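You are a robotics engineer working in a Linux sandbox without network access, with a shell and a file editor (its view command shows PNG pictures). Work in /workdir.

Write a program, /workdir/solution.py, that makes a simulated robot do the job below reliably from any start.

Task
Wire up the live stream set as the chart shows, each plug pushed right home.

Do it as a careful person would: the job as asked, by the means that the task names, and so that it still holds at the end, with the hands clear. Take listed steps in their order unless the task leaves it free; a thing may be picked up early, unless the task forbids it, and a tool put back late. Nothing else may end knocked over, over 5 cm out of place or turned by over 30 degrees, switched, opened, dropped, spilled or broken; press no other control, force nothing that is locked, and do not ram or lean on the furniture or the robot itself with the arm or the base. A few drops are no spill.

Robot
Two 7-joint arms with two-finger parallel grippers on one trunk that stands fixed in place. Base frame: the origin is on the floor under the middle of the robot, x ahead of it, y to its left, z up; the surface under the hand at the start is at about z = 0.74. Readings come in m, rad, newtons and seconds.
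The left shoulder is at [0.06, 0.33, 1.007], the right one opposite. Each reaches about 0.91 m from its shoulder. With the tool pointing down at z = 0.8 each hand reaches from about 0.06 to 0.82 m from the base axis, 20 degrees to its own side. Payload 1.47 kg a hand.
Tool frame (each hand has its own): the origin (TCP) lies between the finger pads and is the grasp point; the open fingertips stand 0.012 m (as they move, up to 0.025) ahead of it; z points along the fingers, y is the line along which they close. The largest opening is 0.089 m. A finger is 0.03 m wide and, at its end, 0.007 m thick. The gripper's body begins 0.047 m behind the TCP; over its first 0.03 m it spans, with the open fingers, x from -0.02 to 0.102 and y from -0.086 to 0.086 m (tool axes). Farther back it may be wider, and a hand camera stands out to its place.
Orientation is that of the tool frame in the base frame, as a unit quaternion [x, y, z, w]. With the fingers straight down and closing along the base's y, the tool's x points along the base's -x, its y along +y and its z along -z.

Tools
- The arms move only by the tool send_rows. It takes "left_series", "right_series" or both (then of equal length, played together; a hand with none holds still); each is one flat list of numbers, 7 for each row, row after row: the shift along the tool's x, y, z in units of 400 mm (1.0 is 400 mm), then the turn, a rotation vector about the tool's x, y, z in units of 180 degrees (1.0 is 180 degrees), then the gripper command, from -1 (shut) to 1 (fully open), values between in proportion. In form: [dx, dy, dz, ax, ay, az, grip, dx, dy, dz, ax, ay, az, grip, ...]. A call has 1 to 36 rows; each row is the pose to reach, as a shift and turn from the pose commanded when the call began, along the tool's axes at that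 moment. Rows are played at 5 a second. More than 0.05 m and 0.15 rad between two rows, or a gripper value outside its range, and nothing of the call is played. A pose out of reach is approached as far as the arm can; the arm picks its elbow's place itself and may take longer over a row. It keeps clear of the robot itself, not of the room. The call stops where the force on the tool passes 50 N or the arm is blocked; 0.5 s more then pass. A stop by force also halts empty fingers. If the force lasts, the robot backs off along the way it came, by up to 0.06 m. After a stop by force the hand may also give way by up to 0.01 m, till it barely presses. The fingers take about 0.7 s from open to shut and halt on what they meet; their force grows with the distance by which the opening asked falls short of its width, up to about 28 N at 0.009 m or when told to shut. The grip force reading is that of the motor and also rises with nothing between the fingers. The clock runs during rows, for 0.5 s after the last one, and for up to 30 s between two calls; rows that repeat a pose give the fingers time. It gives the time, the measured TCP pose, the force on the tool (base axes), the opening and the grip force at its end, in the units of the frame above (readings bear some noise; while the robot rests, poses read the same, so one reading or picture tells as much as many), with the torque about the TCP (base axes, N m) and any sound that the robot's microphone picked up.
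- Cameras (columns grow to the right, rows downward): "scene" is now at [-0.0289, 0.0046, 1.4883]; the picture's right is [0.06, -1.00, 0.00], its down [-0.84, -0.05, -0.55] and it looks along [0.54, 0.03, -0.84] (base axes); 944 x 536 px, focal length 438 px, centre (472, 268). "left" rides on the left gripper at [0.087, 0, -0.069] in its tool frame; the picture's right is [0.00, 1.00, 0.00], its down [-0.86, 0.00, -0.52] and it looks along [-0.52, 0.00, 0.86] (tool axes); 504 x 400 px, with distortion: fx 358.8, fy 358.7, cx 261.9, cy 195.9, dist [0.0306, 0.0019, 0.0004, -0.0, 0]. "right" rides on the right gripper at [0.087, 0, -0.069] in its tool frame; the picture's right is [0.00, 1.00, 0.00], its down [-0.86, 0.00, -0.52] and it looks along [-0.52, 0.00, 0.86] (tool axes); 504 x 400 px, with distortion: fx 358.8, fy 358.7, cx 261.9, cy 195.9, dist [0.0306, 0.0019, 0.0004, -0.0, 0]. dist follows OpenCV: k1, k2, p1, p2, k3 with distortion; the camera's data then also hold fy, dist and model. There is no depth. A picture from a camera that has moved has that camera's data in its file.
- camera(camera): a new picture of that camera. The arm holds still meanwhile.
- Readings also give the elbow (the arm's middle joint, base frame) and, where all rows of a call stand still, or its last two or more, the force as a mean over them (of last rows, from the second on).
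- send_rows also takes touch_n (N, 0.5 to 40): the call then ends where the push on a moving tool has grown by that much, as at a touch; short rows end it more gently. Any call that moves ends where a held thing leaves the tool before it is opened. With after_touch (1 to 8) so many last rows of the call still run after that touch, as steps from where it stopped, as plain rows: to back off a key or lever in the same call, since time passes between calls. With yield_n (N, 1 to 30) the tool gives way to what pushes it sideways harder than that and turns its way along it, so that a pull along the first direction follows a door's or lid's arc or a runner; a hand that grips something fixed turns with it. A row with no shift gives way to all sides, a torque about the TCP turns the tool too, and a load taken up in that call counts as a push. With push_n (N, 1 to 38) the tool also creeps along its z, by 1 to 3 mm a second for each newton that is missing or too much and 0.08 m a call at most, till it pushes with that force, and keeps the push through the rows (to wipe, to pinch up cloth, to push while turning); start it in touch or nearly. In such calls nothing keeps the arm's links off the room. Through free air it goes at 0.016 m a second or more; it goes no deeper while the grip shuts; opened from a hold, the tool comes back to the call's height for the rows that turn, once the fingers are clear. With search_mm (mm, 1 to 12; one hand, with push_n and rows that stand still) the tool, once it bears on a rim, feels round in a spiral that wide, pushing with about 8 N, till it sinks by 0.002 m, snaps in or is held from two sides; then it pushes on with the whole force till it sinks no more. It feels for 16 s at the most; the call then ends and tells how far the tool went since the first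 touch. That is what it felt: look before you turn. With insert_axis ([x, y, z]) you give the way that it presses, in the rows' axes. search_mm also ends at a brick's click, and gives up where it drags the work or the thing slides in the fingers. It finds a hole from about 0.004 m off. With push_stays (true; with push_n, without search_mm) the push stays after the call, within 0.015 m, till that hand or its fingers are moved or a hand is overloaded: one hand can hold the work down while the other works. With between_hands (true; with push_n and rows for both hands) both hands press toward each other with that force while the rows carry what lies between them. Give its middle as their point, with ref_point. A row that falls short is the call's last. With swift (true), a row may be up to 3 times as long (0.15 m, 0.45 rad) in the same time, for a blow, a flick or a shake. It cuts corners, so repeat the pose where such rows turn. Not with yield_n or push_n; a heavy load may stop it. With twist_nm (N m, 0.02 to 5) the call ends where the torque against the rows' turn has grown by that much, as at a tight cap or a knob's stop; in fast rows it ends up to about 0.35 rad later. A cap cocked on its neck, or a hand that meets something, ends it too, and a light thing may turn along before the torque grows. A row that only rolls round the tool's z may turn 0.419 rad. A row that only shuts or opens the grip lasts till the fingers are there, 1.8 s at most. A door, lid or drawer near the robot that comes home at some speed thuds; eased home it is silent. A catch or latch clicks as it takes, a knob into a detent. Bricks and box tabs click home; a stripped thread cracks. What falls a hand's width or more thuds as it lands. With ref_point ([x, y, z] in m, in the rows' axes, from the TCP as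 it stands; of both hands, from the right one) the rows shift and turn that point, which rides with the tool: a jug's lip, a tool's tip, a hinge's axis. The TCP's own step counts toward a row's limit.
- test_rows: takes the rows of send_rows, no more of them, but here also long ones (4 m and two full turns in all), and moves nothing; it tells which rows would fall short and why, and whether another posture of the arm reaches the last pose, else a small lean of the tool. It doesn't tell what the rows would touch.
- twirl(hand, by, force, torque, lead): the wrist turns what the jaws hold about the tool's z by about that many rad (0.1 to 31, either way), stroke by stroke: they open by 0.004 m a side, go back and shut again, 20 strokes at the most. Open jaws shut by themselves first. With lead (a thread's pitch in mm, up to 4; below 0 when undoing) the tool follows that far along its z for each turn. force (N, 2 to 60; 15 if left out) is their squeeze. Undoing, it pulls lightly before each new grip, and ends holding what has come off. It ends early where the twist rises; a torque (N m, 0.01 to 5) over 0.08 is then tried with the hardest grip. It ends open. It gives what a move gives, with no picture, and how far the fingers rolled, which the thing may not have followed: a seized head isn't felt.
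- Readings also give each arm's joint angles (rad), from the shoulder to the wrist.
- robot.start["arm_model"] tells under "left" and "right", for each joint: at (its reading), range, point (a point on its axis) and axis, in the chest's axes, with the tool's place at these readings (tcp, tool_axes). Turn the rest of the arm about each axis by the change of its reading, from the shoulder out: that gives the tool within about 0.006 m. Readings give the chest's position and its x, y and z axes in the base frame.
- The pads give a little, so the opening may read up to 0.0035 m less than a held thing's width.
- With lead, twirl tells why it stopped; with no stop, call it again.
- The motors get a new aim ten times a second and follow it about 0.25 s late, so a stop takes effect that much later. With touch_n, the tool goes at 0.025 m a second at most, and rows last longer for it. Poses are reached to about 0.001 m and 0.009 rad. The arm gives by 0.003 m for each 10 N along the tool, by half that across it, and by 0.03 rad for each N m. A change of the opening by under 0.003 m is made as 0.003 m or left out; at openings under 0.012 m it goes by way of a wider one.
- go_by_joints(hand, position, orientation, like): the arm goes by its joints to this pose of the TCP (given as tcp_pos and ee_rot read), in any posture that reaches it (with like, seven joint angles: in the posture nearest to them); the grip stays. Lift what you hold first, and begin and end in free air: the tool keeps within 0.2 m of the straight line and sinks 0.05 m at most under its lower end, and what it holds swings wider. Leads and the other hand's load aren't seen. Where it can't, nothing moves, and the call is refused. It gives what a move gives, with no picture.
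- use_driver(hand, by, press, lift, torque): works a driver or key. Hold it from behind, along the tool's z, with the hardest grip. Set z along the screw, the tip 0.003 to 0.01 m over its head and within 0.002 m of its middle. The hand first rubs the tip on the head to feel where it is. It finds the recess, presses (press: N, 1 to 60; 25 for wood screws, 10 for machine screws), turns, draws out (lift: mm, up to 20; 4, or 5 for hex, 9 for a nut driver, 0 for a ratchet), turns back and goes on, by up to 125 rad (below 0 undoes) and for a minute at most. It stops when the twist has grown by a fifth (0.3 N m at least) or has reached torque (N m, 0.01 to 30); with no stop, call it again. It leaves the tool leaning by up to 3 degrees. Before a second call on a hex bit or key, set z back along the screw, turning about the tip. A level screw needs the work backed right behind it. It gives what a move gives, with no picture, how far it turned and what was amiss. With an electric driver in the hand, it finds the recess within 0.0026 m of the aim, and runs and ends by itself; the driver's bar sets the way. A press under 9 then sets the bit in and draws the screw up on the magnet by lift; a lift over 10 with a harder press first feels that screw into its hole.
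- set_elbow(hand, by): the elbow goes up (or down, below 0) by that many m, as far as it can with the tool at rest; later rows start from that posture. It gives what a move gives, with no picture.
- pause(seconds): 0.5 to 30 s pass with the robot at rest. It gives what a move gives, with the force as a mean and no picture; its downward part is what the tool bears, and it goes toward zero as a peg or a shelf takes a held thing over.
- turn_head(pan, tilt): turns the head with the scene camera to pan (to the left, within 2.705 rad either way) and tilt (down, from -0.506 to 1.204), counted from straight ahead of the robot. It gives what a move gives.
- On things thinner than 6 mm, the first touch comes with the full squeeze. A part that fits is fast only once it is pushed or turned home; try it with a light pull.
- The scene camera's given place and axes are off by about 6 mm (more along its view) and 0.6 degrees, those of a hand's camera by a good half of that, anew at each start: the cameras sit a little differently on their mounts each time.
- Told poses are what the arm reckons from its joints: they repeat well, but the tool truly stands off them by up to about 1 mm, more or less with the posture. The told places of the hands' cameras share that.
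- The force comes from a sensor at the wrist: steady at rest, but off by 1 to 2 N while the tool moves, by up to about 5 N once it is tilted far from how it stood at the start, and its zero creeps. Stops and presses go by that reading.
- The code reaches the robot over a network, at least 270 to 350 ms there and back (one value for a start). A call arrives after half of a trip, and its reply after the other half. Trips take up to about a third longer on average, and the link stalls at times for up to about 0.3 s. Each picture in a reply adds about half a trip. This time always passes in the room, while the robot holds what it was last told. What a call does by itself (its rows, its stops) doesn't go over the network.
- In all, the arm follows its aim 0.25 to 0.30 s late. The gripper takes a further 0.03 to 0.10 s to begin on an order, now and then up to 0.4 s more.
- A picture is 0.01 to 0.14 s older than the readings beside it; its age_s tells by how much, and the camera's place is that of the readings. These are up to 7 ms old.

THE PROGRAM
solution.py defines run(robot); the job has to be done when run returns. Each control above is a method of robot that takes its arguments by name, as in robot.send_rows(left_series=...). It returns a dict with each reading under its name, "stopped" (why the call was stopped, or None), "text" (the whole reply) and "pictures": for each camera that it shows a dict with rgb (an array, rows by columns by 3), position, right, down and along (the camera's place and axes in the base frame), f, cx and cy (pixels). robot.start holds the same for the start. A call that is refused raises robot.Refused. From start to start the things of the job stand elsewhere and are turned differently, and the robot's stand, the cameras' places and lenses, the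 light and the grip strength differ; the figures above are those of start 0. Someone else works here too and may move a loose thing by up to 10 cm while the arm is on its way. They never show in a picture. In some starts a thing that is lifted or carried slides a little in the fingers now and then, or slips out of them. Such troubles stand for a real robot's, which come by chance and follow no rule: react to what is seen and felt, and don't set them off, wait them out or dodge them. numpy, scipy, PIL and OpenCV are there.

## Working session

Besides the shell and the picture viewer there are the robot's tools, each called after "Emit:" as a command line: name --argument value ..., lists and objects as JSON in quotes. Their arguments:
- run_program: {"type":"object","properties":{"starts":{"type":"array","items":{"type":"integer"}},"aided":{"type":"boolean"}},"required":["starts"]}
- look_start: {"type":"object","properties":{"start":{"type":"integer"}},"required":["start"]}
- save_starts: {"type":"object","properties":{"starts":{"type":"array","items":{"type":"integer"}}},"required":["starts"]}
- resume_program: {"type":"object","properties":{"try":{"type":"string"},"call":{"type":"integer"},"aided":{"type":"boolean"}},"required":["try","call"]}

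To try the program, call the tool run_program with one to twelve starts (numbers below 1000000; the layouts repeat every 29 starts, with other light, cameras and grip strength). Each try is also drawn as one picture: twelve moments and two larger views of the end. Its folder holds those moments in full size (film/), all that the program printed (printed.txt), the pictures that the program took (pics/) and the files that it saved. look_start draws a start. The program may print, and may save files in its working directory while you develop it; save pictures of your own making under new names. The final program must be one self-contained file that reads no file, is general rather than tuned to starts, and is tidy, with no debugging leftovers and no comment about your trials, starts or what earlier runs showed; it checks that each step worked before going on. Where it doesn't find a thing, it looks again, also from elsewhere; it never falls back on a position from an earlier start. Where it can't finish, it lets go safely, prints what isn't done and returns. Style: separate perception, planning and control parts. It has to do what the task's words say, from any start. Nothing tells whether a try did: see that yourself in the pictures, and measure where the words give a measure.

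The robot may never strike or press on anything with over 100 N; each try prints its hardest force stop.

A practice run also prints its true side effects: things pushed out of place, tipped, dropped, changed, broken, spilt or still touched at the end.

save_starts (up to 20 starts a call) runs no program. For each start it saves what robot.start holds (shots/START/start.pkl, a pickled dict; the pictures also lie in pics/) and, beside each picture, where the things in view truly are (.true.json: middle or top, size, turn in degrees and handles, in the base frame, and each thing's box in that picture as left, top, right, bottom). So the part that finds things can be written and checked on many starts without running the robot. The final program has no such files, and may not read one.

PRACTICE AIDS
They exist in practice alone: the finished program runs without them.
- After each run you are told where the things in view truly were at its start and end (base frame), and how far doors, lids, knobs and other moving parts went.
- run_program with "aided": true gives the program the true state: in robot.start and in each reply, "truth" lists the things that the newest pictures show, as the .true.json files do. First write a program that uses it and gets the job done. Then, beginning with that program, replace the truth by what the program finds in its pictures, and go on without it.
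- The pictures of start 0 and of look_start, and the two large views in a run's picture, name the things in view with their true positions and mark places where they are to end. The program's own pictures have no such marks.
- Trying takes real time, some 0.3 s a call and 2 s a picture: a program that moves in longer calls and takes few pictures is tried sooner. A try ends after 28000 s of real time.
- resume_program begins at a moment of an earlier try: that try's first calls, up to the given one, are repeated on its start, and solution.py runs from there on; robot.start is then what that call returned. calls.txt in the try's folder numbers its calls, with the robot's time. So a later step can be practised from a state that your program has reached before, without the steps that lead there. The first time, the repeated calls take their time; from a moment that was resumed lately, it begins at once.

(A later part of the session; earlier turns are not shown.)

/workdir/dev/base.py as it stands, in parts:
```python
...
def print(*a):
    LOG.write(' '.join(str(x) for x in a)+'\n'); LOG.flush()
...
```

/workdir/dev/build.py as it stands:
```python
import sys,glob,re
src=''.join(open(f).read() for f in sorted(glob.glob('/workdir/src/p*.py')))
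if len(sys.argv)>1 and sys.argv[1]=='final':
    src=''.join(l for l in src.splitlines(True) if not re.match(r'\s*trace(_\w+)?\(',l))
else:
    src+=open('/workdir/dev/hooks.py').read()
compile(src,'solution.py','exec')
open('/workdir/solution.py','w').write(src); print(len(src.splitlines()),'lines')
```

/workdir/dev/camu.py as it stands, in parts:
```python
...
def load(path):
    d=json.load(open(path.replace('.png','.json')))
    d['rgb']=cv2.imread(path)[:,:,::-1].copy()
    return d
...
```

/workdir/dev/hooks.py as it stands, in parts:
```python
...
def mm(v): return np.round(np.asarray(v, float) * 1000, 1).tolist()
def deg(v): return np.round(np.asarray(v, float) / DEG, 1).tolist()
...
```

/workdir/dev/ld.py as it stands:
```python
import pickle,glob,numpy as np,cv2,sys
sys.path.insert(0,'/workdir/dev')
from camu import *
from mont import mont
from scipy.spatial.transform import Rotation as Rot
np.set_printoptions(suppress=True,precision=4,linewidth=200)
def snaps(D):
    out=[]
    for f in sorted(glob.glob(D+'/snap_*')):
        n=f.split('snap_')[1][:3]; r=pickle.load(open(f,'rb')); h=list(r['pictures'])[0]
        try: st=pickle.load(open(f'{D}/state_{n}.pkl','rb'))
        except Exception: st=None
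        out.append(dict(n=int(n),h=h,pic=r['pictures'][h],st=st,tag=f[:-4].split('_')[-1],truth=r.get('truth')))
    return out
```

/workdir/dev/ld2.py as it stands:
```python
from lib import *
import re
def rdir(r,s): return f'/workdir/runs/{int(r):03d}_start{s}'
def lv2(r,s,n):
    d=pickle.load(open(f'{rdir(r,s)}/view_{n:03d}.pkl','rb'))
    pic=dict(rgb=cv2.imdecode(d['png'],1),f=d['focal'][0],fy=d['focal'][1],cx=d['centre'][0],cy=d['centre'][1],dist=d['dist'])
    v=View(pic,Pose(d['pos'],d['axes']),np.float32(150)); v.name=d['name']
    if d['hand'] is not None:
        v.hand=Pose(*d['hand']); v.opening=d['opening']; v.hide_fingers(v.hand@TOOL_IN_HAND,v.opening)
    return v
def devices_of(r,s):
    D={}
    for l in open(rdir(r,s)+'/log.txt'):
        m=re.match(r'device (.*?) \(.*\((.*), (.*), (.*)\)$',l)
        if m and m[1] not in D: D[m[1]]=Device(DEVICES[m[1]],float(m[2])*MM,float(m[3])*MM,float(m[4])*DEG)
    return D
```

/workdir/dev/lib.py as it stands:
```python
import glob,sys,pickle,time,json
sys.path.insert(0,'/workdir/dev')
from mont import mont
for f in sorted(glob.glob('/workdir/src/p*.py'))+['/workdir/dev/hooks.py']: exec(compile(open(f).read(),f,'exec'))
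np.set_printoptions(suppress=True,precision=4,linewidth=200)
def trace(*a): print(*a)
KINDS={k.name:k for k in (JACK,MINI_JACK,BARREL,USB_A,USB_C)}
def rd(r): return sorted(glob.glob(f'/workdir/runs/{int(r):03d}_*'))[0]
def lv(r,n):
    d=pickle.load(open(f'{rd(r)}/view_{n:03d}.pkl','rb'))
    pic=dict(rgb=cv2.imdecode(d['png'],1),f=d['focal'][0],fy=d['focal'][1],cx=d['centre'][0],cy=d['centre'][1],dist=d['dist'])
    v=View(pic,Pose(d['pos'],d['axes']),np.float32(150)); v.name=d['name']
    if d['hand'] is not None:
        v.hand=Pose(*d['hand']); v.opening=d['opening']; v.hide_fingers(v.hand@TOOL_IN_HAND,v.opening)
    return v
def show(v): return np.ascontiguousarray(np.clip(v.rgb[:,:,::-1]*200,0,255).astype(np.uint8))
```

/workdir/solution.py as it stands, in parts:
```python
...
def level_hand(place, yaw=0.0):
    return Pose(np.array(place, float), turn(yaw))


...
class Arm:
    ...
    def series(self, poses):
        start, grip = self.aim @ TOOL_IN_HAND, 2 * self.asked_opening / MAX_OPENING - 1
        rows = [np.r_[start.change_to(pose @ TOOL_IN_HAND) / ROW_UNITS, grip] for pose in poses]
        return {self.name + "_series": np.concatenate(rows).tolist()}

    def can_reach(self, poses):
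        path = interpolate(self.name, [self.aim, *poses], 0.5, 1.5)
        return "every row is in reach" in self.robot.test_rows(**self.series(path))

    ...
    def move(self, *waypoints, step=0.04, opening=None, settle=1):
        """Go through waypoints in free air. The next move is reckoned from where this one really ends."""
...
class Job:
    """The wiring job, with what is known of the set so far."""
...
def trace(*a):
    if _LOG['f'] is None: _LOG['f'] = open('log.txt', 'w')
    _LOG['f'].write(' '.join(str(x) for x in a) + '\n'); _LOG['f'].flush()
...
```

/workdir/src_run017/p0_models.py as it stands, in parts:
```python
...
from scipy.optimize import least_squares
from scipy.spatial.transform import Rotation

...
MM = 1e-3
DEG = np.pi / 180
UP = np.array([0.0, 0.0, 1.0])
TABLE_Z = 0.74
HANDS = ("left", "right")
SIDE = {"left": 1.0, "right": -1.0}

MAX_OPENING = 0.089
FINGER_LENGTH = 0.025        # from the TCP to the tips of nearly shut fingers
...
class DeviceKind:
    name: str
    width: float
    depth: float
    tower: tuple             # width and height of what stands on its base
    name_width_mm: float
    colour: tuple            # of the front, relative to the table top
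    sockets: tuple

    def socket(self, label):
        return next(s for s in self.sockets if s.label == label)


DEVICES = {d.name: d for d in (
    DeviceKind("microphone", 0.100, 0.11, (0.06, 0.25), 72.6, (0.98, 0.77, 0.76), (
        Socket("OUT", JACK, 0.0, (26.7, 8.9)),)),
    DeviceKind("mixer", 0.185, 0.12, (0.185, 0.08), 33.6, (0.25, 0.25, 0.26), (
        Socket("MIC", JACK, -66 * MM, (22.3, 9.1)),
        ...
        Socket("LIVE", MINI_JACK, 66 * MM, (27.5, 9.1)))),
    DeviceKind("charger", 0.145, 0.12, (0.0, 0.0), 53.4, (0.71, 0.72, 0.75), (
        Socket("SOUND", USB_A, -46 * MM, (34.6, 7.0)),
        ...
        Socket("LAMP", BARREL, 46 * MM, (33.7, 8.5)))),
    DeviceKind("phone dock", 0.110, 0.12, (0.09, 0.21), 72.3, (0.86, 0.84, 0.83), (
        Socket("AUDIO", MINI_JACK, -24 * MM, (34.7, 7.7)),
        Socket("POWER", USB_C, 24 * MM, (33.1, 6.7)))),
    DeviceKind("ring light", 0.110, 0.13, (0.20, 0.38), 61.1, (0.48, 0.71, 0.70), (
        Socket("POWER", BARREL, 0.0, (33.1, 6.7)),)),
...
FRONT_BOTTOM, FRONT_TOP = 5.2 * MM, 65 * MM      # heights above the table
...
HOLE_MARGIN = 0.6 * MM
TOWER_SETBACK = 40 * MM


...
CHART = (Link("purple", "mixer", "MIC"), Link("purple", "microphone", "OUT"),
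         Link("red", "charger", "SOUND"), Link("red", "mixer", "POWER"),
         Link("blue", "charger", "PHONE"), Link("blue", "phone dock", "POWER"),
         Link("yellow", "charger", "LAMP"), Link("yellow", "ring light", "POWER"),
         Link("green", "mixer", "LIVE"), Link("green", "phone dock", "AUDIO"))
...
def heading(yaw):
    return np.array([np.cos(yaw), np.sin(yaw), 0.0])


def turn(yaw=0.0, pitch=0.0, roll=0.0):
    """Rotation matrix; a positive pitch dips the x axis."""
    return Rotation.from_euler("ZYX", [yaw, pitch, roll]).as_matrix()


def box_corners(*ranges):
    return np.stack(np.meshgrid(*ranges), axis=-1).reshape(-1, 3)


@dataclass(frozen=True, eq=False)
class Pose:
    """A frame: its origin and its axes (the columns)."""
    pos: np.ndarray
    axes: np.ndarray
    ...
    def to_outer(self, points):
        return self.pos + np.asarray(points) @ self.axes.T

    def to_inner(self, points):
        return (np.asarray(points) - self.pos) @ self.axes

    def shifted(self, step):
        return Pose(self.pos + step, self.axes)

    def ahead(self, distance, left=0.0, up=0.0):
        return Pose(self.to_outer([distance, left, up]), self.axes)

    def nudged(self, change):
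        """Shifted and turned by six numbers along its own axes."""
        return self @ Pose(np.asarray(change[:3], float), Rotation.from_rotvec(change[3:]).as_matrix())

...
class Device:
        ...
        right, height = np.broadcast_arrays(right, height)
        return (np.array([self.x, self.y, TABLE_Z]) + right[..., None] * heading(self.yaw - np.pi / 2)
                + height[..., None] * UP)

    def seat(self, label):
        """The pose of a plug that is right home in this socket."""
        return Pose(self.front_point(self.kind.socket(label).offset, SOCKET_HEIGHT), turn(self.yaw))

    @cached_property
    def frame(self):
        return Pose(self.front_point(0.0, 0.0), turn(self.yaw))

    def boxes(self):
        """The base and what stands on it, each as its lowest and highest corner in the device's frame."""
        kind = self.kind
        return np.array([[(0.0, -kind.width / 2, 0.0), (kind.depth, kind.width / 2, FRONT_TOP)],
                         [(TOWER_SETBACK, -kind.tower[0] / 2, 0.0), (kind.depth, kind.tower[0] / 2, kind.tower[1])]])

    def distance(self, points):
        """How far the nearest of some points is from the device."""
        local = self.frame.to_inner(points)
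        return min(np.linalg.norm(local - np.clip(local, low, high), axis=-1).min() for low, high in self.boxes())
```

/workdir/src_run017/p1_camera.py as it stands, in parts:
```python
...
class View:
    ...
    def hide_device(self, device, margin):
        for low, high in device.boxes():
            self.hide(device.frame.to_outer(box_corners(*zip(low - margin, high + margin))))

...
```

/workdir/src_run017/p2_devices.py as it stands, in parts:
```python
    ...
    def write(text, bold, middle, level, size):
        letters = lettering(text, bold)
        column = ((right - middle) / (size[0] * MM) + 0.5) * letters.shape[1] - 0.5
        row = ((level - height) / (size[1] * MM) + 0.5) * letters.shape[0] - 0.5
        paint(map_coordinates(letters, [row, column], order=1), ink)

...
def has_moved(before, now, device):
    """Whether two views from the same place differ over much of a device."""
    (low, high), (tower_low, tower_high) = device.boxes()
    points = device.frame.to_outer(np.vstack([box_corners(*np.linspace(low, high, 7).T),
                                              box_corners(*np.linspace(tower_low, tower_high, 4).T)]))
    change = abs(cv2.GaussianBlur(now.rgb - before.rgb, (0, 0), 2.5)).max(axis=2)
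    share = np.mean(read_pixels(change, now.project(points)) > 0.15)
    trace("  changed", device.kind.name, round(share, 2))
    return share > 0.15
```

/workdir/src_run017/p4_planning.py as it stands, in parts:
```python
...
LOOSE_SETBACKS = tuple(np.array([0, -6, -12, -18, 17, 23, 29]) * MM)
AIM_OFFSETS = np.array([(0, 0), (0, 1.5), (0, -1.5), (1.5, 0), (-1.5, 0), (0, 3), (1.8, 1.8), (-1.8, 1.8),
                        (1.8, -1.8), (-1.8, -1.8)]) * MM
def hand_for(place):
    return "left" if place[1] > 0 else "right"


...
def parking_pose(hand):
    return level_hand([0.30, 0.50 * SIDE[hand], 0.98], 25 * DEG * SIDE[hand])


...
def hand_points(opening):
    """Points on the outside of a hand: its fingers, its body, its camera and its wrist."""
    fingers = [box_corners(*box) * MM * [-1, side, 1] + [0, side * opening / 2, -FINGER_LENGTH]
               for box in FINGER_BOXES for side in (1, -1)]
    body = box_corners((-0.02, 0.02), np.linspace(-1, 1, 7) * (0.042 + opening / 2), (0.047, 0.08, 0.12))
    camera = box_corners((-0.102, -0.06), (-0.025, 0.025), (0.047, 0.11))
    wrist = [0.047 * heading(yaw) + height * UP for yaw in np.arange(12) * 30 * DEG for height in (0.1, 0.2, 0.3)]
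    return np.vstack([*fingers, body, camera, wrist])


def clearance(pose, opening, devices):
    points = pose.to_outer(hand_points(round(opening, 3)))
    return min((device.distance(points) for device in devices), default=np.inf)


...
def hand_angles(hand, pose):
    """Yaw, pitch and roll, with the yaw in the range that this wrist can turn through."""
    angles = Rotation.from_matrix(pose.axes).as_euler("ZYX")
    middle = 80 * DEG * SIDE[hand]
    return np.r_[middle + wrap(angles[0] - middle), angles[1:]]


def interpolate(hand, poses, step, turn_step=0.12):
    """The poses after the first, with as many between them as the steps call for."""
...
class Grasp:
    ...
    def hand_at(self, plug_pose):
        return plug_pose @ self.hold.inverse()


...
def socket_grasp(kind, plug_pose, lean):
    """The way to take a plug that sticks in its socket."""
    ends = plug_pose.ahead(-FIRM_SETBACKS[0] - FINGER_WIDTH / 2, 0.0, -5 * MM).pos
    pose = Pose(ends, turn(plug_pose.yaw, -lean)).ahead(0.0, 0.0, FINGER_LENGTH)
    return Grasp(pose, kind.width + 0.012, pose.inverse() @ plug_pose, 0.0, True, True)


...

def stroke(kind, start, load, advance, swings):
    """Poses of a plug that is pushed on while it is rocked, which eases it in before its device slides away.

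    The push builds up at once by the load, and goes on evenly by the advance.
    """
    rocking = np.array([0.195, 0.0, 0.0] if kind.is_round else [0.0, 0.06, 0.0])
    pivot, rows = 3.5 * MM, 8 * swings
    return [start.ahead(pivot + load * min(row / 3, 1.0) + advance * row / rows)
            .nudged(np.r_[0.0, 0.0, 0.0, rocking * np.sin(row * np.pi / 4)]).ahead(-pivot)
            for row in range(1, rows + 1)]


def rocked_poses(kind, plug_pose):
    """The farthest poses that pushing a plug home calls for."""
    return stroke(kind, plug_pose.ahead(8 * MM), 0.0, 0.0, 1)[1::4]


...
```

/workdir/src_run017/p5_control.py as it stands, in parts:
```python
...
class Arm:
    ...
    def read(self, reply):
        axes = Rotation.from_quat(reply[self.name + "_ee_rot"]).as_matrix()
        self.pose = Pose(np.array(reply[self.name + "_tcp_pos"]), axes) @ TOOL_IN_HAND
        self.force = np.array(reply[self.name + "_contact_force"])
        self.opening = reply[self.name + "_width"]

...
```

```bash
cd /workdir && cat dev/dl.py; python3 - <<'E'
import pickle,json,glob
d=pickle.load(open('/workdir/dev/devs.pkl','rb')) if 0 else None
for s in (0,1,8):
  for f in glob.glob(f'/workdir/shots/{s}/pics/*.true.json'):
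    t=json.load(open(f))
    for x in t['things']:
        if 'plug' not in x['name'] and 'lead' not in x['name']: print(s,f[-22:],str(x)[:200])
E
grep -l devs.pkl dev/*.py; nproc
```

```text
from lib import *
from ld import snaps
DEV0={'microphone':(0.6439,0.3122,21),'mixer':(0.6188,0.1303,-0.5),'charger':(0.5904,-0.066,-9.1),'phone dock':(0.5841,-0.2262,-6.6),'ring light':(0.5887,-0.3956,0)}
def dev0(n): x,y,a=DEV0[n]; return Device(DEVICES[n],x,y,a*DEG)
def tp(s): h=s['h']; return Pose(np.array(s['st'][h+'_tcp_pos']),Rotation.from_quat(s['st'][h+'_ee_rot']).as_matrix())
def views(D):
    S=snaps(D); FIX={};W={}
    for h in HANDS:
        L=[s for s in S if s['h']==h]; F=[s for s in L if s['tag']=='fing']
        M=[tp(s).inverse()@told_camera_pose(s['pic']) for s in L]
        told=Pose(np.median([m.pos for m in M],0),Rotation.from_matrix([m.axes for m in M]).mean().as_matrix())
        FIX[h]=told.inverse()@calibrate_mount([(s['pic'],s['st'][h+'_width']) for s in F],told); W[h]=table_white(F[0]['pic'])
    for s in S:
        h=s['h']; s['v']=View(s['pic'],told_camera_pose(s['pic'])@FIX[h],W[h]); s['v'].hide_fingers(tp(s),s['st'][h+'_width'])
    return S
def show(v): return np.clip(v.rgb[:,:,::-1]*200,0,255).astype(np.uint8).copy()
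0 cs/000_scene.true.json {'name': 'phone dock', 'centre': [0.645, -0.233, 0.844], 'size': [0.11, 0.12, 0.207], 'yaw': -97.0, 'tilt': 0, 'foot_top_z': [0.74, 0.947], 'box': [569, 106, 629, 223]}
0 cs/000_right.true.json {'name': 'phone dock', 'centre': [0.645, -0.233, 0.844], 'size': [0.11, 0.12, 0.207], 'yaw': -97.0, 'tilt': 0, 'foot_top_z': [0.74, 0.947], 'box': [170, 206, 278, 403]}
0 ics/000_left.true.json {'name': 'phone dock', 'centre': [0.645, -0.233, 0.844], 'size': [0.11, 0.12, 0.207], 'yaw': -97.0, 'tilt': 0, 'foot_top_z': [0.74, 0.947], 'box': [-4, 230, 61, 366]}
1 cs/000_scene.true.json {'name': 'ring light', 'centre': [0.745, -0.354, 0.929], 'size': [0.194, 0.13, 0.378], 'yaw': -94.0, 'tilt': 0, 'foot_top_z': [0.74, 1.118], 'box': [595, 153, 686, 248]}
1 cs/000_right.true.json {'name': 'ring light', 'centre': [0.745, -0.354, 0.929], 'size': [0.194, 0.13, 0.378], 'yaw': -94.0, 'tilt': 0, 'foot_top_z': [0.74, 1.118], 'box': [103, 255, 188, 403]}
1 ics/000_left.true.json {'name': 'ring light', 'centre': [0.745, -0.354, 0.929], 'size': [0.194, 0.13, 0.378], 'yaw': -94.0, 'tilt': 0, 'foot_top_z': [0.74, 1.118]}
8 cs/000_scene.true.json {'name': 'mixer', 'centre': [0.719, 0.131, 0.779], 'size': [0.185, 0.12, 0.079], 'yaw': -88.0, 'tilt': 0, 'foot_top_z': [0.74, 0.819], 'box': [380, 188, 451, 236]}
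8 cs/000_right.true.json {'name': 'mixer', 'centre': [0.719, 0.131, 0.779], 'size': [0.185, 0.12, 0.079], 'yaw': -88.0, 'tilt': 0, 'foot_top_z': [0.74, 0.819], 'box': [431, 271, 528, 355]}
8 ics/000_left.true.json {'name': 'mixer', 'centre': [0.719, 0.131, 0.779], 'size': [0.185, 0.12, 0.079], 'yaw': -88.0, 'tilt': 0, 'foot_top_z': [0.74, 0.819], 'box': [143, 241, 293, 340]}
dev/t1.py
2
```

```bash
cd /workdir && python3 - <<'E'
import re
def sub(path, old, new):
    s=open(path).read(); assert s.count(old)==1,(path,old,s.count(old)); open(path,'w').write(s.replace(old,new))
p='src/p0_models.py'
sub(p,"    tower: tuple             # width and height of what stands on its base\n","    fittings: tuple          # what stands on its base: from and to how far behind the front, width, height\n")
sub(p,'0.100, 0.11, (0.06, 0.25), 72.6','0.100, 0.11, ((0.03, 0.11, 0.06, 0.25),), 72.6')
sub(p,'''DeviceKind("mixer", 0.185, 0.12, (0.185, 0.08), 33.6, (0.25, 0.25, 0.26), (''','''DeviceKind("mixer", 0.185, 0.12, ((0.019, 0.044, 0.154, 0.07), (0.064, 0.082, 0.14, 0.082)),
               33.6, (0.25, 0.25, 0.26), (''')
sub(p,'0.145, 0.12, (0.0, 0.0), 53.4','0.145, 0.12, (), 53.4')
sub(p,'0.110, 0.12, (0.09, 0.21), 72.3','0.110, 0.12, ((0.06, 0.12, 0.08, 0.21),), 72.3')
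sub(p,'0.110, 0.13, (0.20, 0.38), 61.1','0.110, 0.13, ((0.04, 0.13, 0.20, 0.38),), 61.1')
sub(p,'TOWER_SETBACK = 40 * MM\n','')
sub(p,'''    def boxes(self):
        """The base and what stands on it, each as its lowest and highest corner in the device's frame."""
        kind = self.kind
        return np.array([[(0.0, -kind.width / 2, 0.0), (kind.depth, kind.width / 2, FRONT_TOP)],
                         [(TOWER_SETBACK, -kind.tower[0] / 2, 0.0), (kind.depth, kind.tower[0] / 2, kind.tower[1])]])

    def distance(self, points):
        """How far the nearest of some points is from the device."""
        local = self.frame.to_inner(points)
        return min(np.linalg.norm(local - np.clip(local, low, high), axis=-1).min() for low, high in self.boxes())
''','''    @cached_property
    def boxes(self):
        """The base and then its fittings, each as its lowest and highest corner in the device's frame."""
        parts = ((0.0, self.kind.depth, self.kind.width, FRONT_TOP), *self.kind.fittings)
        return np.array([[(near, -width / 2, 0.0), (far, width / 2, height)] for near, far, width, height in parts])

    def distances(self, points):
        """How far the nearest of some points is from each of the device's boxes."""
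        local = self.frame.to_inner(points)
        return [np.linalg.norm(local - np.clip(local, low, high), axis=-1).min() for low, high in self.boxes]

    def distance(self, points):
        return min(self.distances(points))
''')
sub('src/p1_camera.py','in device.boxes():','in device.boxes:')
sub('src/p2_devices.py','''    (low, high), (tower_low, tower_high) = device.boxes()
    points = device.frame.to_outer(np.vstack([box_corners(*np.linspace(low, high, 7).T),
                                              box_corners(*np.linspace(tower_low, tower_high, 4).T)]))
''','''    points = device.frame.to_outer(np.vstack([box_corners(*np.linspace(low, high, count).T)
                                              for (low, high), count in zip(device.boxes, (7, 4, 4))]))
''')
E
ls runs/017_start2/film; ls runs/017_start2/pics | head -5; ls runs/017_start2/pics | wc -l
```

```text
00_0s.png
01_47s.png
02_92s.png
03_124s.png
04_189s.png
05_287s.png
06_426s.png
07_534s.png
08_645s.png
09_738s.png
10_851s.png
11_1003s.png
000_left.json
000_left.png
000_right.json
000_right.png
000_scene.json
304
```

View /workdir/runs/017_start2/film.png

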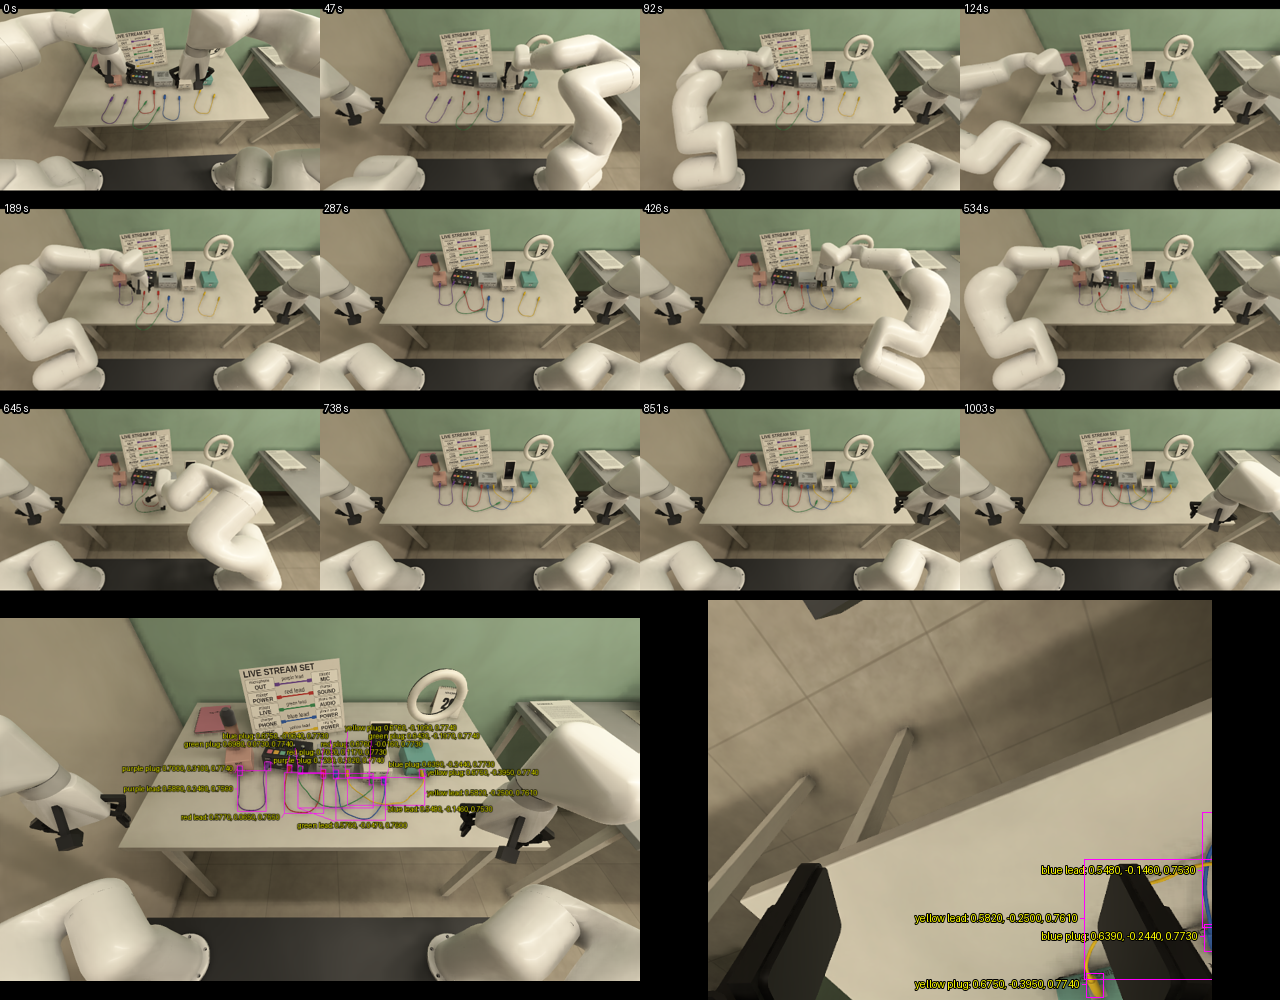

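```bash
cd /workdir && python3 - <<'E'
def sub(path, old, new):
    s=open(path).read(); assert s.count(old)==1,(path,old,s.count(old)); open(path,'w').write(s.replace(old,new))
p='src/p0_models.py'
sub(p,'((0.03, 0.11, 0.06, 0.25),)','((0.04, 0.11, 0.06, 0.25),)')
sub(p,'from scipy.spatial.transform import Rotation','from scipy.spatial import KDTree\nfrom scipy.spatial.transform import Rotation')
sub(p,'''    return np.stack(np.meshgrid(*ranges), axis=-1).reshape(-1, 3)
''','''    return np.stack(np.meshgrid(*ranges), axis=-1).reshape(-1, 3)


def box_points(ranges, counts):
    """A grid of points that fills a box, with so many along each axis."""
    return box_corners(*(np.linspace(*ends, count) for ends, count in zip(ranges, counts)))
''')
sub(p,'''SIDE = {"left": 1.0, "right": -1.0}
''','''SIDE = {"left": 1.0, "right": -1.0}
SHOULDER = {hand: np.array([0.06, 0.33 * side, 1.007]) for hand, side in SIDE.items()}
''')
sub('src/p2_devices.py','''    points = device.frame.to_outer(np.vstack([box_corners(*np.linspace(low, high, count).T)
                                              for (low, high), count in zip(device.boxes, (7, 4, 4))]))
''','''    points = device.frame.to_outer(np.vstack([box_points(box.T, [count] * 3)
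                                              for box, count in zip(device.boxes, (7, 4, 4))]))
''')
sub(p,'''    def distances(self, points):
        """How far the nearest of some points is from each of the device's boxes."""
        local = self.frame.to_inner(points)
        return [np.linalg.norm(local - np.clip(local, low, high), axis=-1).min() for low, high in self.boxes]

    def distance(self, points):
        return min(self.distances(points))
''','''    def distance(self, points):
        """How far the nearest of some points is from the device."""
        local = self.frame.to_inner(points)
        return min(np.linalg.norm(local - np.clip(local, low, high), axis=-1).min() for low, high in self.boxes)
''')
p='src/p4_planning.py'
sub(p,'''    fingers = [box_corners(*box) * MM * [-1, side, 1] + [0, side * opening / 2, -FINGER_LENGTH]
               for box in FINGER_BOXES for side in (1, -1)]
    body = box_corners((-0.02, 0.02), np.linspace(-1, 1, 7) * (0.042 + opening / 2), (0.047, 0.08, 0.12))
    camera = box_corners((-0.102, -0.06), (-0.025, 0.025), (0.047, 0.11))
    wrist = [0.047 * heading(yaw) + height * UP for yaw in np.arange(12) * 30 * DEG for height in (0.1, 0.2, 0.3)]
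    return np.vstack([*fingers, body, camera, wrist])
''','''    fingers = [box_points(box, (3, 2, 3)) * MM * [-1, side, 1] + [0, side * opening / 2, -FINGER_LENGTH]
               for box in FINGER_BOXES for side in (1, -1)]
    half_width = max(0.042 + opening / 2, 0.055)
    body = box_points(((-0.02, 0.02), (-half_width, half_width), (0.047, 0.12)), (2, 7, 4))
    camera = box_points(((-0.102, -0.04), (-0.025, 0.025), (0.047, 0.11)), (4, 3, 4))
    wrist = [0.047 * heading(yaw) + height * UP
             for yaw in np.arange(12) * 30 * DEG for height in np.linspace(0.1, 0.3, 7)]
    return np.vstack([*fingers, body, camera, wrist])
''')
sub(p,'''def stroke(kind''','''def within_reach(hand, pose):
    """A rough test, from where the wrist's last joint would be."""
    x, y, z = pose.to_inner(SHOULDER[hand]) - 0.247 * UP
    return np.hypot(np.hypot(x, y) - 0.076, z) < 0.635


def pressing_poses(hand, device, label):
    """Ways to press the shut fingers on a device's top, leaning in from the hand's own side: (cost, pose)."""
    kind, fingers = device.kind, hand_points(0.0)[hand_points(0.0)[:, 2] < -0.02]
    edge = kind.width / 2 - 8 * MM
    spots = box_points(((8 * MM, kind.depth - 0.02), (-edge, edge), (FRONT_TOP, FRONT_TOP)), (5, 7, 1))
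    for bearing, lean, spin in product((90, 115, 140), (20, 35, 50), range(-30, 181, 30)):
        tilt = Rotation.from_rotvec(lean * DEG * heading((bearing * SIDE[hand] + 90) * DEG))
        axes = tilt.as_matrix() @ turn(spin * DEG * SIDE[hand])
        ends = fingers @ axes.T
        lowest = ends[ends[:, 2] < ends[:, 2].min() + 2 * MM].mean(axis=0)
        for spot in spots:
            off_line = abs(spot[1] + kind.socket(label).offset)
            cost = off_line / 0.04 + abs(spot[0] - kind.depth / 2) / 0.1 + lean / 60 + abs(spin) / 180
            yield cost, Pose(device.frame.to_outer(spot) - lowest, axes)


def approach(hand, pose):
    """Poses from the parking place to just over a pose at a device."""
    hover = pose.shifted(0.025 * UP)
    return interpolate(hand, [parking_pose(hand), hover.shifted([-0.15, 0.10 * SIDE[hand], 0.05]), hover], 0.04)


def steadying_poses(hand, device, label, devices, other_hand):
    """Poses in which a hand can hold a device down, clear of the points of the other hand; best first."""
    neighbours, other_hand = [other for other in devices if other is not device], KDTree(other_hand)

    def room(pose):
        return other_hand.query(pose.to_outer(hand_points(0.0)), distance_upper_bound=0.06)[0].min()

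    def fits(pose):
        points = pose.to_outer(hand_points(0.0))
        return (points[:, 2].min() > TABLE_Z + 0.055 and points[:, 0].max() < device.x + device.kind.depth
                and device.distance(points + 6 * MM * UP) > 4.5 * MM and clearance(pose, 0.0, neighbours) > 0.012)
    options = [(cost, room(pose), pose) for cost, pose in pressing_poses(hand, device, label)
               if within_reach(hand, pose) and fits(pose)]
    for _, gap, pose in sorted(options, key=lambda option: option[0] + max(0.05 - option[1], 0.0) / 0.012):
        if gap > HAND_MARGIN and all(room(step) > HAND_MARGIN and clearance(step, 0.0, devices) > 8 * MM
                                     for step in approach(hand, pose)):
            yield pose


def stroke(kind''')
sub(p,'''AIM_OFFSETS =''','''HAND_MARGIN = 0.02                               # between the two hands
AIM_OFFSETS =''')
E
cat > dev/t17.py <<'E'
from ld2 import *
from itertools import islice
for s in (0,1,2,3,4,5,7,8):
    D=devices_of(17,s); print('start',s)
    for link in CHART:
        d=D[link.device]; seat=d.seat(link.label); ph=hand_for(seat.pos); hh='left' if ph=='right' else 'right'
        g=socket_grasp(link.kind,seat,0.0)
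        roll=float(sys.argv[1])*SIDE[hh]*link.kind.is_round
        base=seat.nudged([0,0,0,roll,0,0])
        pts=np.vstack([g.hand_at(p).to_outer(hand_points(round(link.kind.width,3))) for p in [base.ahead(-0.008),*rocked_poses(link.kind,base)]])
        t=time.time(); P=list(islice(steadying_poses(hh,d,link.label,list(D.values()),pts),3)); t=time.time()-t
        if not P: print('  ',str(link),ph,'NONE'); continue
        p=P[0]; hp=p.to_outer(hand_points(0.0)); low=hp[hp[:,2].argmin()]
        print('  ',str(link).ljust(34),ph.ljust(5),'spot',mm(d.frame.to_inner(low)),'off',mm(d.frame.to_inner(low)[1]+d.kind.socket(link.label).offset),'ang',deg(hand_angles(hh,p)),'room',mm(KDTree(pts).query(hp)[0].min()),'%.1fs'%t)
E
cd dev && python3 t17.py 0
```

```text
start 0
   purple lead to mixer MIC           left  spot [77.2, -89.4, 63.9] off -155.4 ang [-1.8, -15.2, 13.2] room 51.8 0.2s
   purple lead to microphone OUT left NONE
   red lead to charger SOUND right NONE
   red lead to mixer POWER left NONE
   blue lead to charger PHONE right NONE
   blue lead to phone dock POWER right NONE
   yellow lead to charger LAMP        right spot [69.8, 67.0, 65.0] off 113.0 ang [0.0, 0.0, -35.0] room 32.3 0.6s
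   yellow lead to ring light POWER right NONE
   green lead to mixer LIVE left NONE
   green lead to phone dock AUDIO right NONE
start 1
   purple lead to mixer MIC           left  spot [8.0, -84.5, 65.0] off -150.5 ang [-4.1, -14.0, 32.4] room 52.7 0.1s
   purple lead to microphone OUT left NONE
   red lead to charger SOUND          left  spot [31.0, -64.5, 65.0] off -110.5 ang [-8.3, -18.9, 47.2] room 53.4 0.5s
   red lead to mixer POWER left NONE
   blue lead to charger PHONE right NONE
   blue lead to phone dock POWER right NONE
   yellow lead to charger LAMP        right spot [69.9, 66.2, 65.0] off 112.2 ang [0.0, 0.0, -35.0] room 32.3 0.6s
   yellow lead to ring light POWER right NONE
   green lead to mixer LIVE left NONE
   green lead to phone dock AUDIO right NONE
start 2
   purple lead to mixer MIC           left  spot [54.0, -84.5, 65.0] off -150.5 ang [-33.4, -11.3, 33.3] room 50.2 0.2s
   purple lead to microphone OUT left NONE
   red lead to charger SOUND right NONE
   red lead to mixer POWER            left  spot [54.0, -84.5, 65.0] off -62.5 ang [-8.3, -18.9, 47.2] room 20.4 0.2s
   blue lead to charger PHONE right NONE
   blue lead to phone dock POWER right NONE
   yellow lead to charger LAMP        right spot [77.0, 64.5, 65.0] off 110.5 ang [4.1, -14.0, -32.4] room 41.8 0.5s
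   yellow lead to ring light POWER right NONE
   green lead to mixer LIVE left NONE
   green lead to phone dock AUDIO right NONE
start 3
   purple lead to mixer MIC           left  spot [77.5, -89.3, 63.9] off -155.3 ang [-1.8, -15.2, 13.2] room 51.7 0.3s
   purple lead to microphone OUT left NONE
   red lead to charger SOUND right NONE
   red lead to mixer POWER left NONE
   blue lead to charger PHONE right NONE
   blue lead to phone dock POWER right NONE
   yellow lead to charger LAMP        right spot [77.0, 64.5, 65.0] off 110.5 ang [4.1, -14.0, -32.4] room 38.8 0.6s
   yellow lead to ring light POWER right NONE
   green lead to mixer LIVE left NONE
   green lead to phone dock AUDIO right NONE
start 4
   purple lead to mixer MIC           left  spot [77.9, -89.3, 63.9] off -155.3 ang [-1.8, -15.2, 13.2] room 52.0 0.3s
   purple lead to microphone OUT left NONE
   red lead to charger SOUND right NONE
   red lead to mixer POWER            left  spot [100.0, -84.5, 65.0] off -62.5 ang [-4.1, -14.0, 32.4] room 25.6 0.3s
   blue lead to charger PHONE right NONE
   blue lead to phone dock POWER right NONE
   yellow lead to charger LAMP        right spot [77.0, 64.5, 65.0] off 110.5 ang [4.1, -14.0, -32.4] room 43.3 0.6s
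   yellow lead to ring light POWER right NONE
   green lead to mixer LIVE left NONE
   green lead to phone dock AUDIO right NONE
start 5
   purple lead to mixer MIC           left  spot [54.0, -84.5, 65.0] off -150.5 ang [-8.3, -18.9, 47.2] room 69.4 0.1s
   purple lead to microphone OUT left NONE
   red lead to charger SOUND          left  spot [31.0, -64.5, 65.0] off -110.5 ang [-36.8, -15.2, 48.2] room 55.3 0.4s
   red lead to mixer POWER left NONE
   blue lead to charger PHONE right NONE
   blue lead to phone dock POWER right NONE
   yellow lead to charger LAMP        right spot [8.0, 64.5, 65.0] off 110.5 ang [8.3, -18.9, -47.2] room 25.7 0.5s
   yellow lead to ring light POWER right NONE
   green lead to mixer LIVE left NONE
   green lead to phone dock AUDIO right NONE
start 7
   purple lead to mixer MIC           left  spot [31.0, -84.5, 65.0] off -150.5 ang [-4.1, -14.0, 32.4] room 55.5 0.1s
   purple lead to microphone OUT left NONE
   red lead to charger SOUND          left  spot [31.0, -64.5, 65.0] off -110.5 ang [-8.3, -18.9, 47.2] room 53.7 0.4s
   red lead to mixer POWER left NONE
   blue lead to charger PHONE left NONE
   blue lead to phone dock POWER right NONE
   yellow lead to charger LAMP        right spot [77.0, 64.5, 65.0] off 110.5 ang [4.1, -14.0, -32.4] room 41.4 0.6s
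   yellow lead to ring light POWER right NONE
   green lead to mixer LIVE left NONE
   green lead to phone dock AUDIO right NONE
start 8
   purple lead to mixer MIC           left  spot [77.0, -89.4, 63.9] off -155.4 ang [-1.8, -15.2, 13.2] room 52.0 0.2s
   purple lead to microphone OUT left NONE
   red lead to charger SOUND right NONE
   red lead to mixer POWER            left  spot [54.0, -84.5, 65.0] off -62.5 ang [20.4, -22.5, 45.9] room 28.3 0.2s
   blue lead to charger PHONE right NONE
   blue lead to phone dock POWER right NONE
   yellow lead to charger LAMP        right spot [77.0, 64.5, 65.0] off 110.5 ang [4.1, -14.0, -32.4] room 40.9 0.4s
   yellow lead to ring light POWER right NONE
   green lead to mixer LIVE left NONE
   green lead to phone dock AUDIO right NONE
```

```bash
cd /workdir && python3 - <<'E'
def sub(path, old, new):
    s=open(path).read(); assert s.count(old)==1,(path,old,s.count(old)); open(path,'w').write(s.replace(old,new))
p='src/p4_planning.py'
sub(p,'product((90, 115, 140), (20, 35, 50), range(-30, 181, 30))','product((70, 90, 110, 130), (25, 40, 55, 70), range(-150, 181, 30))')
E
cat > dev/t18.py <<'E'
from ld2 import *
from itertools import islice
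for s in (0,1,8):
    D=devices_of(17,s); print('start',s)
    for link in CHART:
        d=D[link.device]; seat=d.seat(link.label); ph=hand_for(seat.pos); hh='left' if ph=='right' else 'right'
        g=socket_grasp(link.kind,seat,0.0)
        roll=float(sys.argv[1])*SIDE[hh]*link.kind.is_round
        base=seat.nudged([0,0,0,roll,0,0])
        pts=np.vstack([g.hand_at(p).to_outer(hand_points(round(link.kind.width,3))) for p in [base.ahead(-0.008),*rocked_poses(link.kind,base.ahead(-0.008))]])
        T=KDTree(pts); nb=[o for o in D.values() if o is not d]; R=[]
        for cost,pose in pressing_poses(hh,d,link.label):
            q=pose.to_outer(hand_points(0.0))
            if not(q[:,2].min()>TABLE_Z+0.055 and q[:,0].max()<d.x+d.kind.depth and d.distance(q+6*MM*UP)>4.5*MM and clearance(pose,0.0,nb)>0.012): continue
            R.append((T.query(q,distance_upper_bound=0.08)[0].min(),within_reach(hh,pose),cost,pose))
        print('  ',str(link).ljust(34),ph,'fits',len(R),'reach',sum(r[1] for r in R))
        for need in (0,1):
            RR=[r for r in R if r[1] or not need]
            if RR:
                room,_,c,p=min(RR,key=lambda r:r[2]+max(0.05-r[0],0)/0.008); hp=p.to_outer(hand_points(0.0)); low=hp[hp[:,2].argmin()]
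                print('        ',need,'spot',mm(d.frame.to_inner(low)),'off',mm(d.frame.to_inner(low)[1]+d.kind.socket(link.label).offset),'z',np.round(p.axes[:,2],2),'cam',np.round(-p.axes[:,0],2),'room',mm(room))
E
cd dev && time python3 t18.py 0.3
```

```text
start 0
   purple lead to mixer MIC           left fits 730 reach 634
         0 spot [8.0, -56.3, 65.0] off -122.3 z [ 0.14 -0.4   0.91] cam [-0.99 -0.03  0.14] room 54.9
         1 spot [8.0, -56.3, 65.0] off -122.3 z [ 0.14 -0.4   0.91] cam [-0.99 -0.03  0.14] room 54.9
   purple lead to microphone OUT      left fits 243 reach 65
         0 spot [23.0, -5.6, 65.0] off -5.6 z [ 0.   -0.64  0.77] cam [-1. -0. -0.] room 1.5
         1 spot [8.0, 0.0, 65.0] off 0.0 z [-0.28 -0.77  0.57] cam [-0.89  0.43  0.14] room 1.3
   red lead to charger SOUND          right fits 2113 reach 2113
         0 spot [60.3, 47.9, 64.4] off 1.9 z [-0.14  0.4   0.91] cam [-0.87 -0.48  0.07] room 4.1
         1 spot [60.3, 47.9, 64.4] off 1.9 z [-0.14  0.4   0.91] cam [-0.87 -0.48  0.07] room 4.1
   red lead to mixer POWER            left fits 730 reach 634
         0 spot [58.5, -86.4, 64.2] off -64.4 z [-0.32 -0.88  0.34] cam [0.28 0.26 0.93] room 38.0
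         1 spot [58.5, -86.4, 64.2] off -64.4 z [-0.32 -0.88  0.34] cam [0.28 0.26 0.93] room 38.0
   blue lead to charger PHONE         right fits 2113 reach 2113
         0 spot [54.0, 64.5, 65.0] off 64.5 z [0.   0.82 0.57] cam [-0.   -0.57  0.82] room 25.3
         1 spot [54.0, 64.5, 65.0] off 64.5 z [0.   0.82 0.57] cam [-0.   -0.57  0.82] room 25.3
   blue lead to phone dock POWER      right fits 594 reach 574
         0 spot [46.9, 48.8, 65.0] off 72.8 z [0.   0.64 0.77] cam [-1.  0.  0.] room 16.7
         1 spot [46.9, 48.8, 65.0] off 72.8 z [0.   0.64 0.77] cam [-1.  0.  0.] room 16.7
   yellow lead to charger LAMP        right fits 2113 reach 2113
         0 spot [69.8, 45.5, 65.0] off 91.5 z [0.   0.64 0.77] cam [-1.  0.  0.] room 51.1
         1 spot [69.8, 45.5, 65.0] off 91.5 z [0.   0.64 0.77] cam [-1.  0.  0.] room 51.1
   yellow lead to ring light POWER    right fits 90 reach 14
         0 spot [-71.5, 82.2, 63.3] off 82.2 z [-0.41  0.49  0.77] cam [-0.72  0.33 -0.6 ] room 2.4
         1 spot [8.0, 31.3, 65.0] off 31.3 z [-0.32  0.88  0.34] cam [-0.21 -0.42  0.88] room 7.7
   green lead to mixer LIVE           left fits 730 reach 634
         0 spot [47.0, -84.3, 65.0] off -18.3 z [ 0.   -0.64  0.77] cam [-1. -0. -0.] room 12.3
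         1 spot [47.0, -84.3, 65.0] off -18.3 z [ 0.   -0.64  0.77] cam [-1. -0. -0.] room 12.3
   green lead to phone dock AUDIO     right fits 594 reach 574
         0 spot [46.9, 48.8, 65.0] off 24.8 z [0.   0.64 0.77] cam [-1.  0.  0.] room 10.3
         1 spot [46.9, 48.8, 65.0] off 24.8 z [0.   0.64 0.77] cam [-1.  0.  0.] room 10.3
start 1
   purple lead to mixer MIC           left fits 774 reach 215
         0 spot [8.0, -56.3, 65.0] off -122.3 z [ 0.14 -0.4   0.91] cam [-0.99 -0.03  0.14] room 50.2
         1 spot [8.0, -28.2, 65.0] off -94.2 z [-0.28 -0.77  0.57] cam [-0.95  0.14 -0.28] room 46.6
   purple lead to microphone OUT      left fits 196 reach 0
         0 spot [24.0, -0.9, 65.0] off -0.9 z [ 0.   -0.64  0.77] cam [-1. -0. -0.] room 2.5
   red lead to charger SOUND          left fits 1194 reach 1159
         0 spot [8.0, -64.5, 65.0] off -110.5 z [-0.28 -0.77  0.57] cam [-0.95  0.14 -0.28] room 52.5
         1 spot [8.0, -64.5, 65.0] off -110.5 z [-0.28 -0.77  0.57] cam [-0.95  0.14 -0.28] room 52.5
   red lead to mixer POWER            left fits 774 reach 215
         0 spot [69.8, -87.0, 65.0] off -65.0 z [ 0.   -0.64  0.77] cam [-1. -0. -0.] room 14.1
         1 spot [8.0, -28.2, 65.0] off -6.2 z [-0.22 -0.6   0.77] cam [-0.97  0.08 -0.22] room 2.4
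   blue lead to charger PHONE         right fits 2145 reach 2015
         0 spot [69.9, 66.2, 65.0] off 66.2 z [0.   0.64 0.77] cam [-1.  0.  0.] room 21.1
         1 spot [69.9, 66.2, 65.0] off 66.2 z [0.   0.64 0.77] cam [-1.  0.  0.] room 21.1
   blue lead to phone dock POWER      right fits 538 reach 403
         0 spot [47.0, 47.1, 65.0] off 71.1 z [0.   0.64 0.77] cam [-1.  0.  0.] room 18.3
         1 spot [31.0, 47.0, 65.0] off 71.0 z [-0.28  0.77  0.57] cam [ 0.75 -0.19  0.63] room 23.4
   yellow lead to charger LAMP        right fits 2145 reach 2015
         0 spot [-21.0, 106.5, 58.7] off 152.5 z [0.   0.82 0.57] cam [-0.87  0.29 -0.41] room 53.2
         1 spot [-21.0, 106.5, 58.7] off 152.5 z [0.   0.82 0.57] cam [-0.87  0.29 -0.41] room 53.2
   yellow lead to ring light POWER    right fits 112 reach 0
         0 spot [-77.6, 75.9, 63.3] off 75.9 z [-0.41  0.49  0.77] cam [-0.72  0.33 -0.6 ] room 1.8
   green lead to mixer LIVE           left fits 774 reach 215
         0 spot [69.8, -87.0, 65.0] off -21.0 z [ 0.   -0.64  0.77] cam [-1. -0. -0.] room 4.6
         1 spot [48.0, -79.2, 64.1] off -13.2 z [-0.41 -0.49  0.77] cam [-0.84  0.53 -0.11] room 4.0
   green lead to phone dock AUDIO     right fits 538 reach 403
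         0 spot [47.0, 47.1, 65.0] off 23.1 z [0.   0.64 0.77] cam [-1.  0.  0.] room 10.4
         1 spot [8.0, 31.3, 65.0] off 7.3 z [-0.27  0.32  0.91] cam [-0.96 -0.05 -0.27] room 2.7
start 8
   purple lead to mixer MIC           left fits 805 reach 598
         0 spot [8.0, -56.3, 65.0] off -122.3 z [ 0.14 -0.4   0.91] cam [-0.99 -0.03  0.14] room 53.6
         1 spot [8.0, -56.3, 65.0] off -122.3 z [ 0.14 -0.4   0.91] cam [-0.99 -0.03  0.14] room 53.6
   purple lead to microphone OUT      left fits 196 reach 25
         0 spot [24.0, 0.7, 65.0] off 0.7 z [ 0.   -0.64  0.77] cam [-1. -0. -0.] room 2.0
         1 spot [24.4, -39.2, 64.2] off -39.2 z [-0.6  -0.72  0.34] cam [0.08 0.37 0.93] room 9.9
   red lead to charger SOUND          right fits 1810 reach 1130
         0 spot [77.0, 43.0, 65.0] off -3.0 z [-0.27  0.32  0.91] cam [-0.96 -0.05 -0.27] room 4.1
         1 spot [47.2, 38.8, 64.4] off -7.2 z [-0.27  0.32  0.91] cam [-0.86 -0.51 -0.07] room 4.2
   red lead to mixer POWER            left fits 805 reach 598
         0 spot [31.0, -84.5, 65.0] off -62.5 z [-0.28 -0.77  0.57] cam [-0.95  0.14 -0.28] room 23.2
         1 spot [31.0, -84.5, 65.0] off -62.5 z [-0.28 -0.77  0.57] cam [-0.95  0.14 -0.28] room 23.2
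   blue lead to charger PHONE         right fits 1810 reach 1130
         0 spot [77.0, 64.5, 65.0] off 64.5 z [-0.22  0.6   0.77] cam [-0.97 -0.08 -0.22] room 21.4
         1 spot [77.0, 64.5, 65.0] off 64.5 z [-0.22  0.6   0.77] cam [-0.97 -0.08 -0.22] room 21.4
   blue lead to phone dock POWER      right fits 556 reach 440
         0 spot [47.0, 46.4, 65.0] off 70.4 z [0.   0.64 0.77] cam [-1.  0.  0.] room 19.0
         1 spot [31.0, 47.0, 65.0] off 71.0 z [-0.53  0.63  0.57] cam [0.82 0.56 0.14] room 26.9
   yellow lead to charger LAMP        right fits 1810 reach 1130
         0 spot [77.0, 43.0, 65.0] off 89.0 z [-0.22  0.6   0.77] cam [-0.97 -0.08 -0.22] room 55.5
         1 spot [77.0, 64.5, 65.0] off 110.5 z [-0.22  0.6   0.77] cam [-0.97 -0.08 -0.22] room 75.9
   yellow lead to ring light POWER    right fits 95 reach 0
         0 spot [-71.5, 82.2, 63.3] off 82.2 z [-0.41  0.49  0.77] cam [-0.72  0.33 -0.6 ] room 2.4
   green lead to mixer LIVE           left fits 805 reach 598
         0 spot [47.0, -85.0, 65.0] off -19.0 z [ 0.   -0.64  0.77] cam [-1. -0. -0.] room 11.8
         1 spot [47.0, -85.0, 65.0] off -19.0 z [ 0.   -0.64  0.77] cam [-1. -0. -0.] room 11.8
   green lead to phone dock AUDIO     right fits 556 reach 440
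         0 spot [-5.2, 125.4, 64.1] off 101.4 z [0.   0.94 0.34] cam [-0.5  -0.3   0.81] room 16.7
         1 spot [-5.2, 125.4, 64.1] off 101.4 z [0.   0.94 0.34] cam [-0.5  -0.3   0.81] room 16.7
real	0m18.136s
user	0m18.136s
sys	0m0.039s
```

```bash
cd /workdir && cat > dev/x1.py <<'E'

def run(robot):
    job = Job(robot); L, R = job.arms['left'], job.arms['right']
    R.move(parking_pose('right'), opening=0.0)
    L.move(level_hand([0.60, 0.10, 0.93]), opening=0.012, settle=5)
    T = KDTree(L.pose.to_outer(hand_points(0.012)))
    for bearing, lean, spin, dx in ((90, 0, 0, 0), (90, 40, 0, 0.07), (90, 40, 0, 0.03), (90, 70, -90, 0.075), (90, 55, -90, 0.075), (110, 40, 0, 0.07), (90, 40, 180, 0.07), (90, 70, -90, 0.11)):
        tilt = Rotation.from_rotvec(lean * DEG * heading((bearing * -1 + 90) * DEG))
        axes = tilt.as_matrix() @ turn(spin * DEG * -1)
        start = Pose(np.array([0.60 + dx, -0.10, 0.96]), axes)
        trace('==', bearing, lean, spin, dx, 'cam', np.round(-axes[:, 0], 2), 'reach', R.can_reach([start]))
        if not R.can_reach([start]):
            trace(robot.test_rows(**R.series(interpolate('right', [R.aim, start], 0.5, 1.5))))
            continue
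        R.move(start)
        rows = [start.shifted([0, 0.006 * i, 0]) for i in range(1, 36)]
        rooms = [T.query(p.to_outer(hand_points(0.0)))[0].min() for p in rows]
        trace(mm(rooms))
        trace(robot.test_rows(**R.series(rows)))
        n = next((i for i, r in enumerate(rooms) if r < 0.006), 35)
        rep = robot.send_rows(**R.series(rows[:n]), touch_n=5); R.read(rep)
        trace(n, rep['text'][:500], 'room', mm(T.query(R.pose.to_outer(hand_points(0.0)))[0].min()), 'short', mm(rows[n - 1].pos - R.pose.pos))
        R.aim = R.pose if rep['stopped'] else rows[n - 1]
        robot.camera(camera='scene'); robot.camera(camera='right')
        R.move(start)
    R.move(parking_pose('right'))
E
python3 dev/build.py && cat dev/x1.py >> solution.py
```

```text
1801 lines
```

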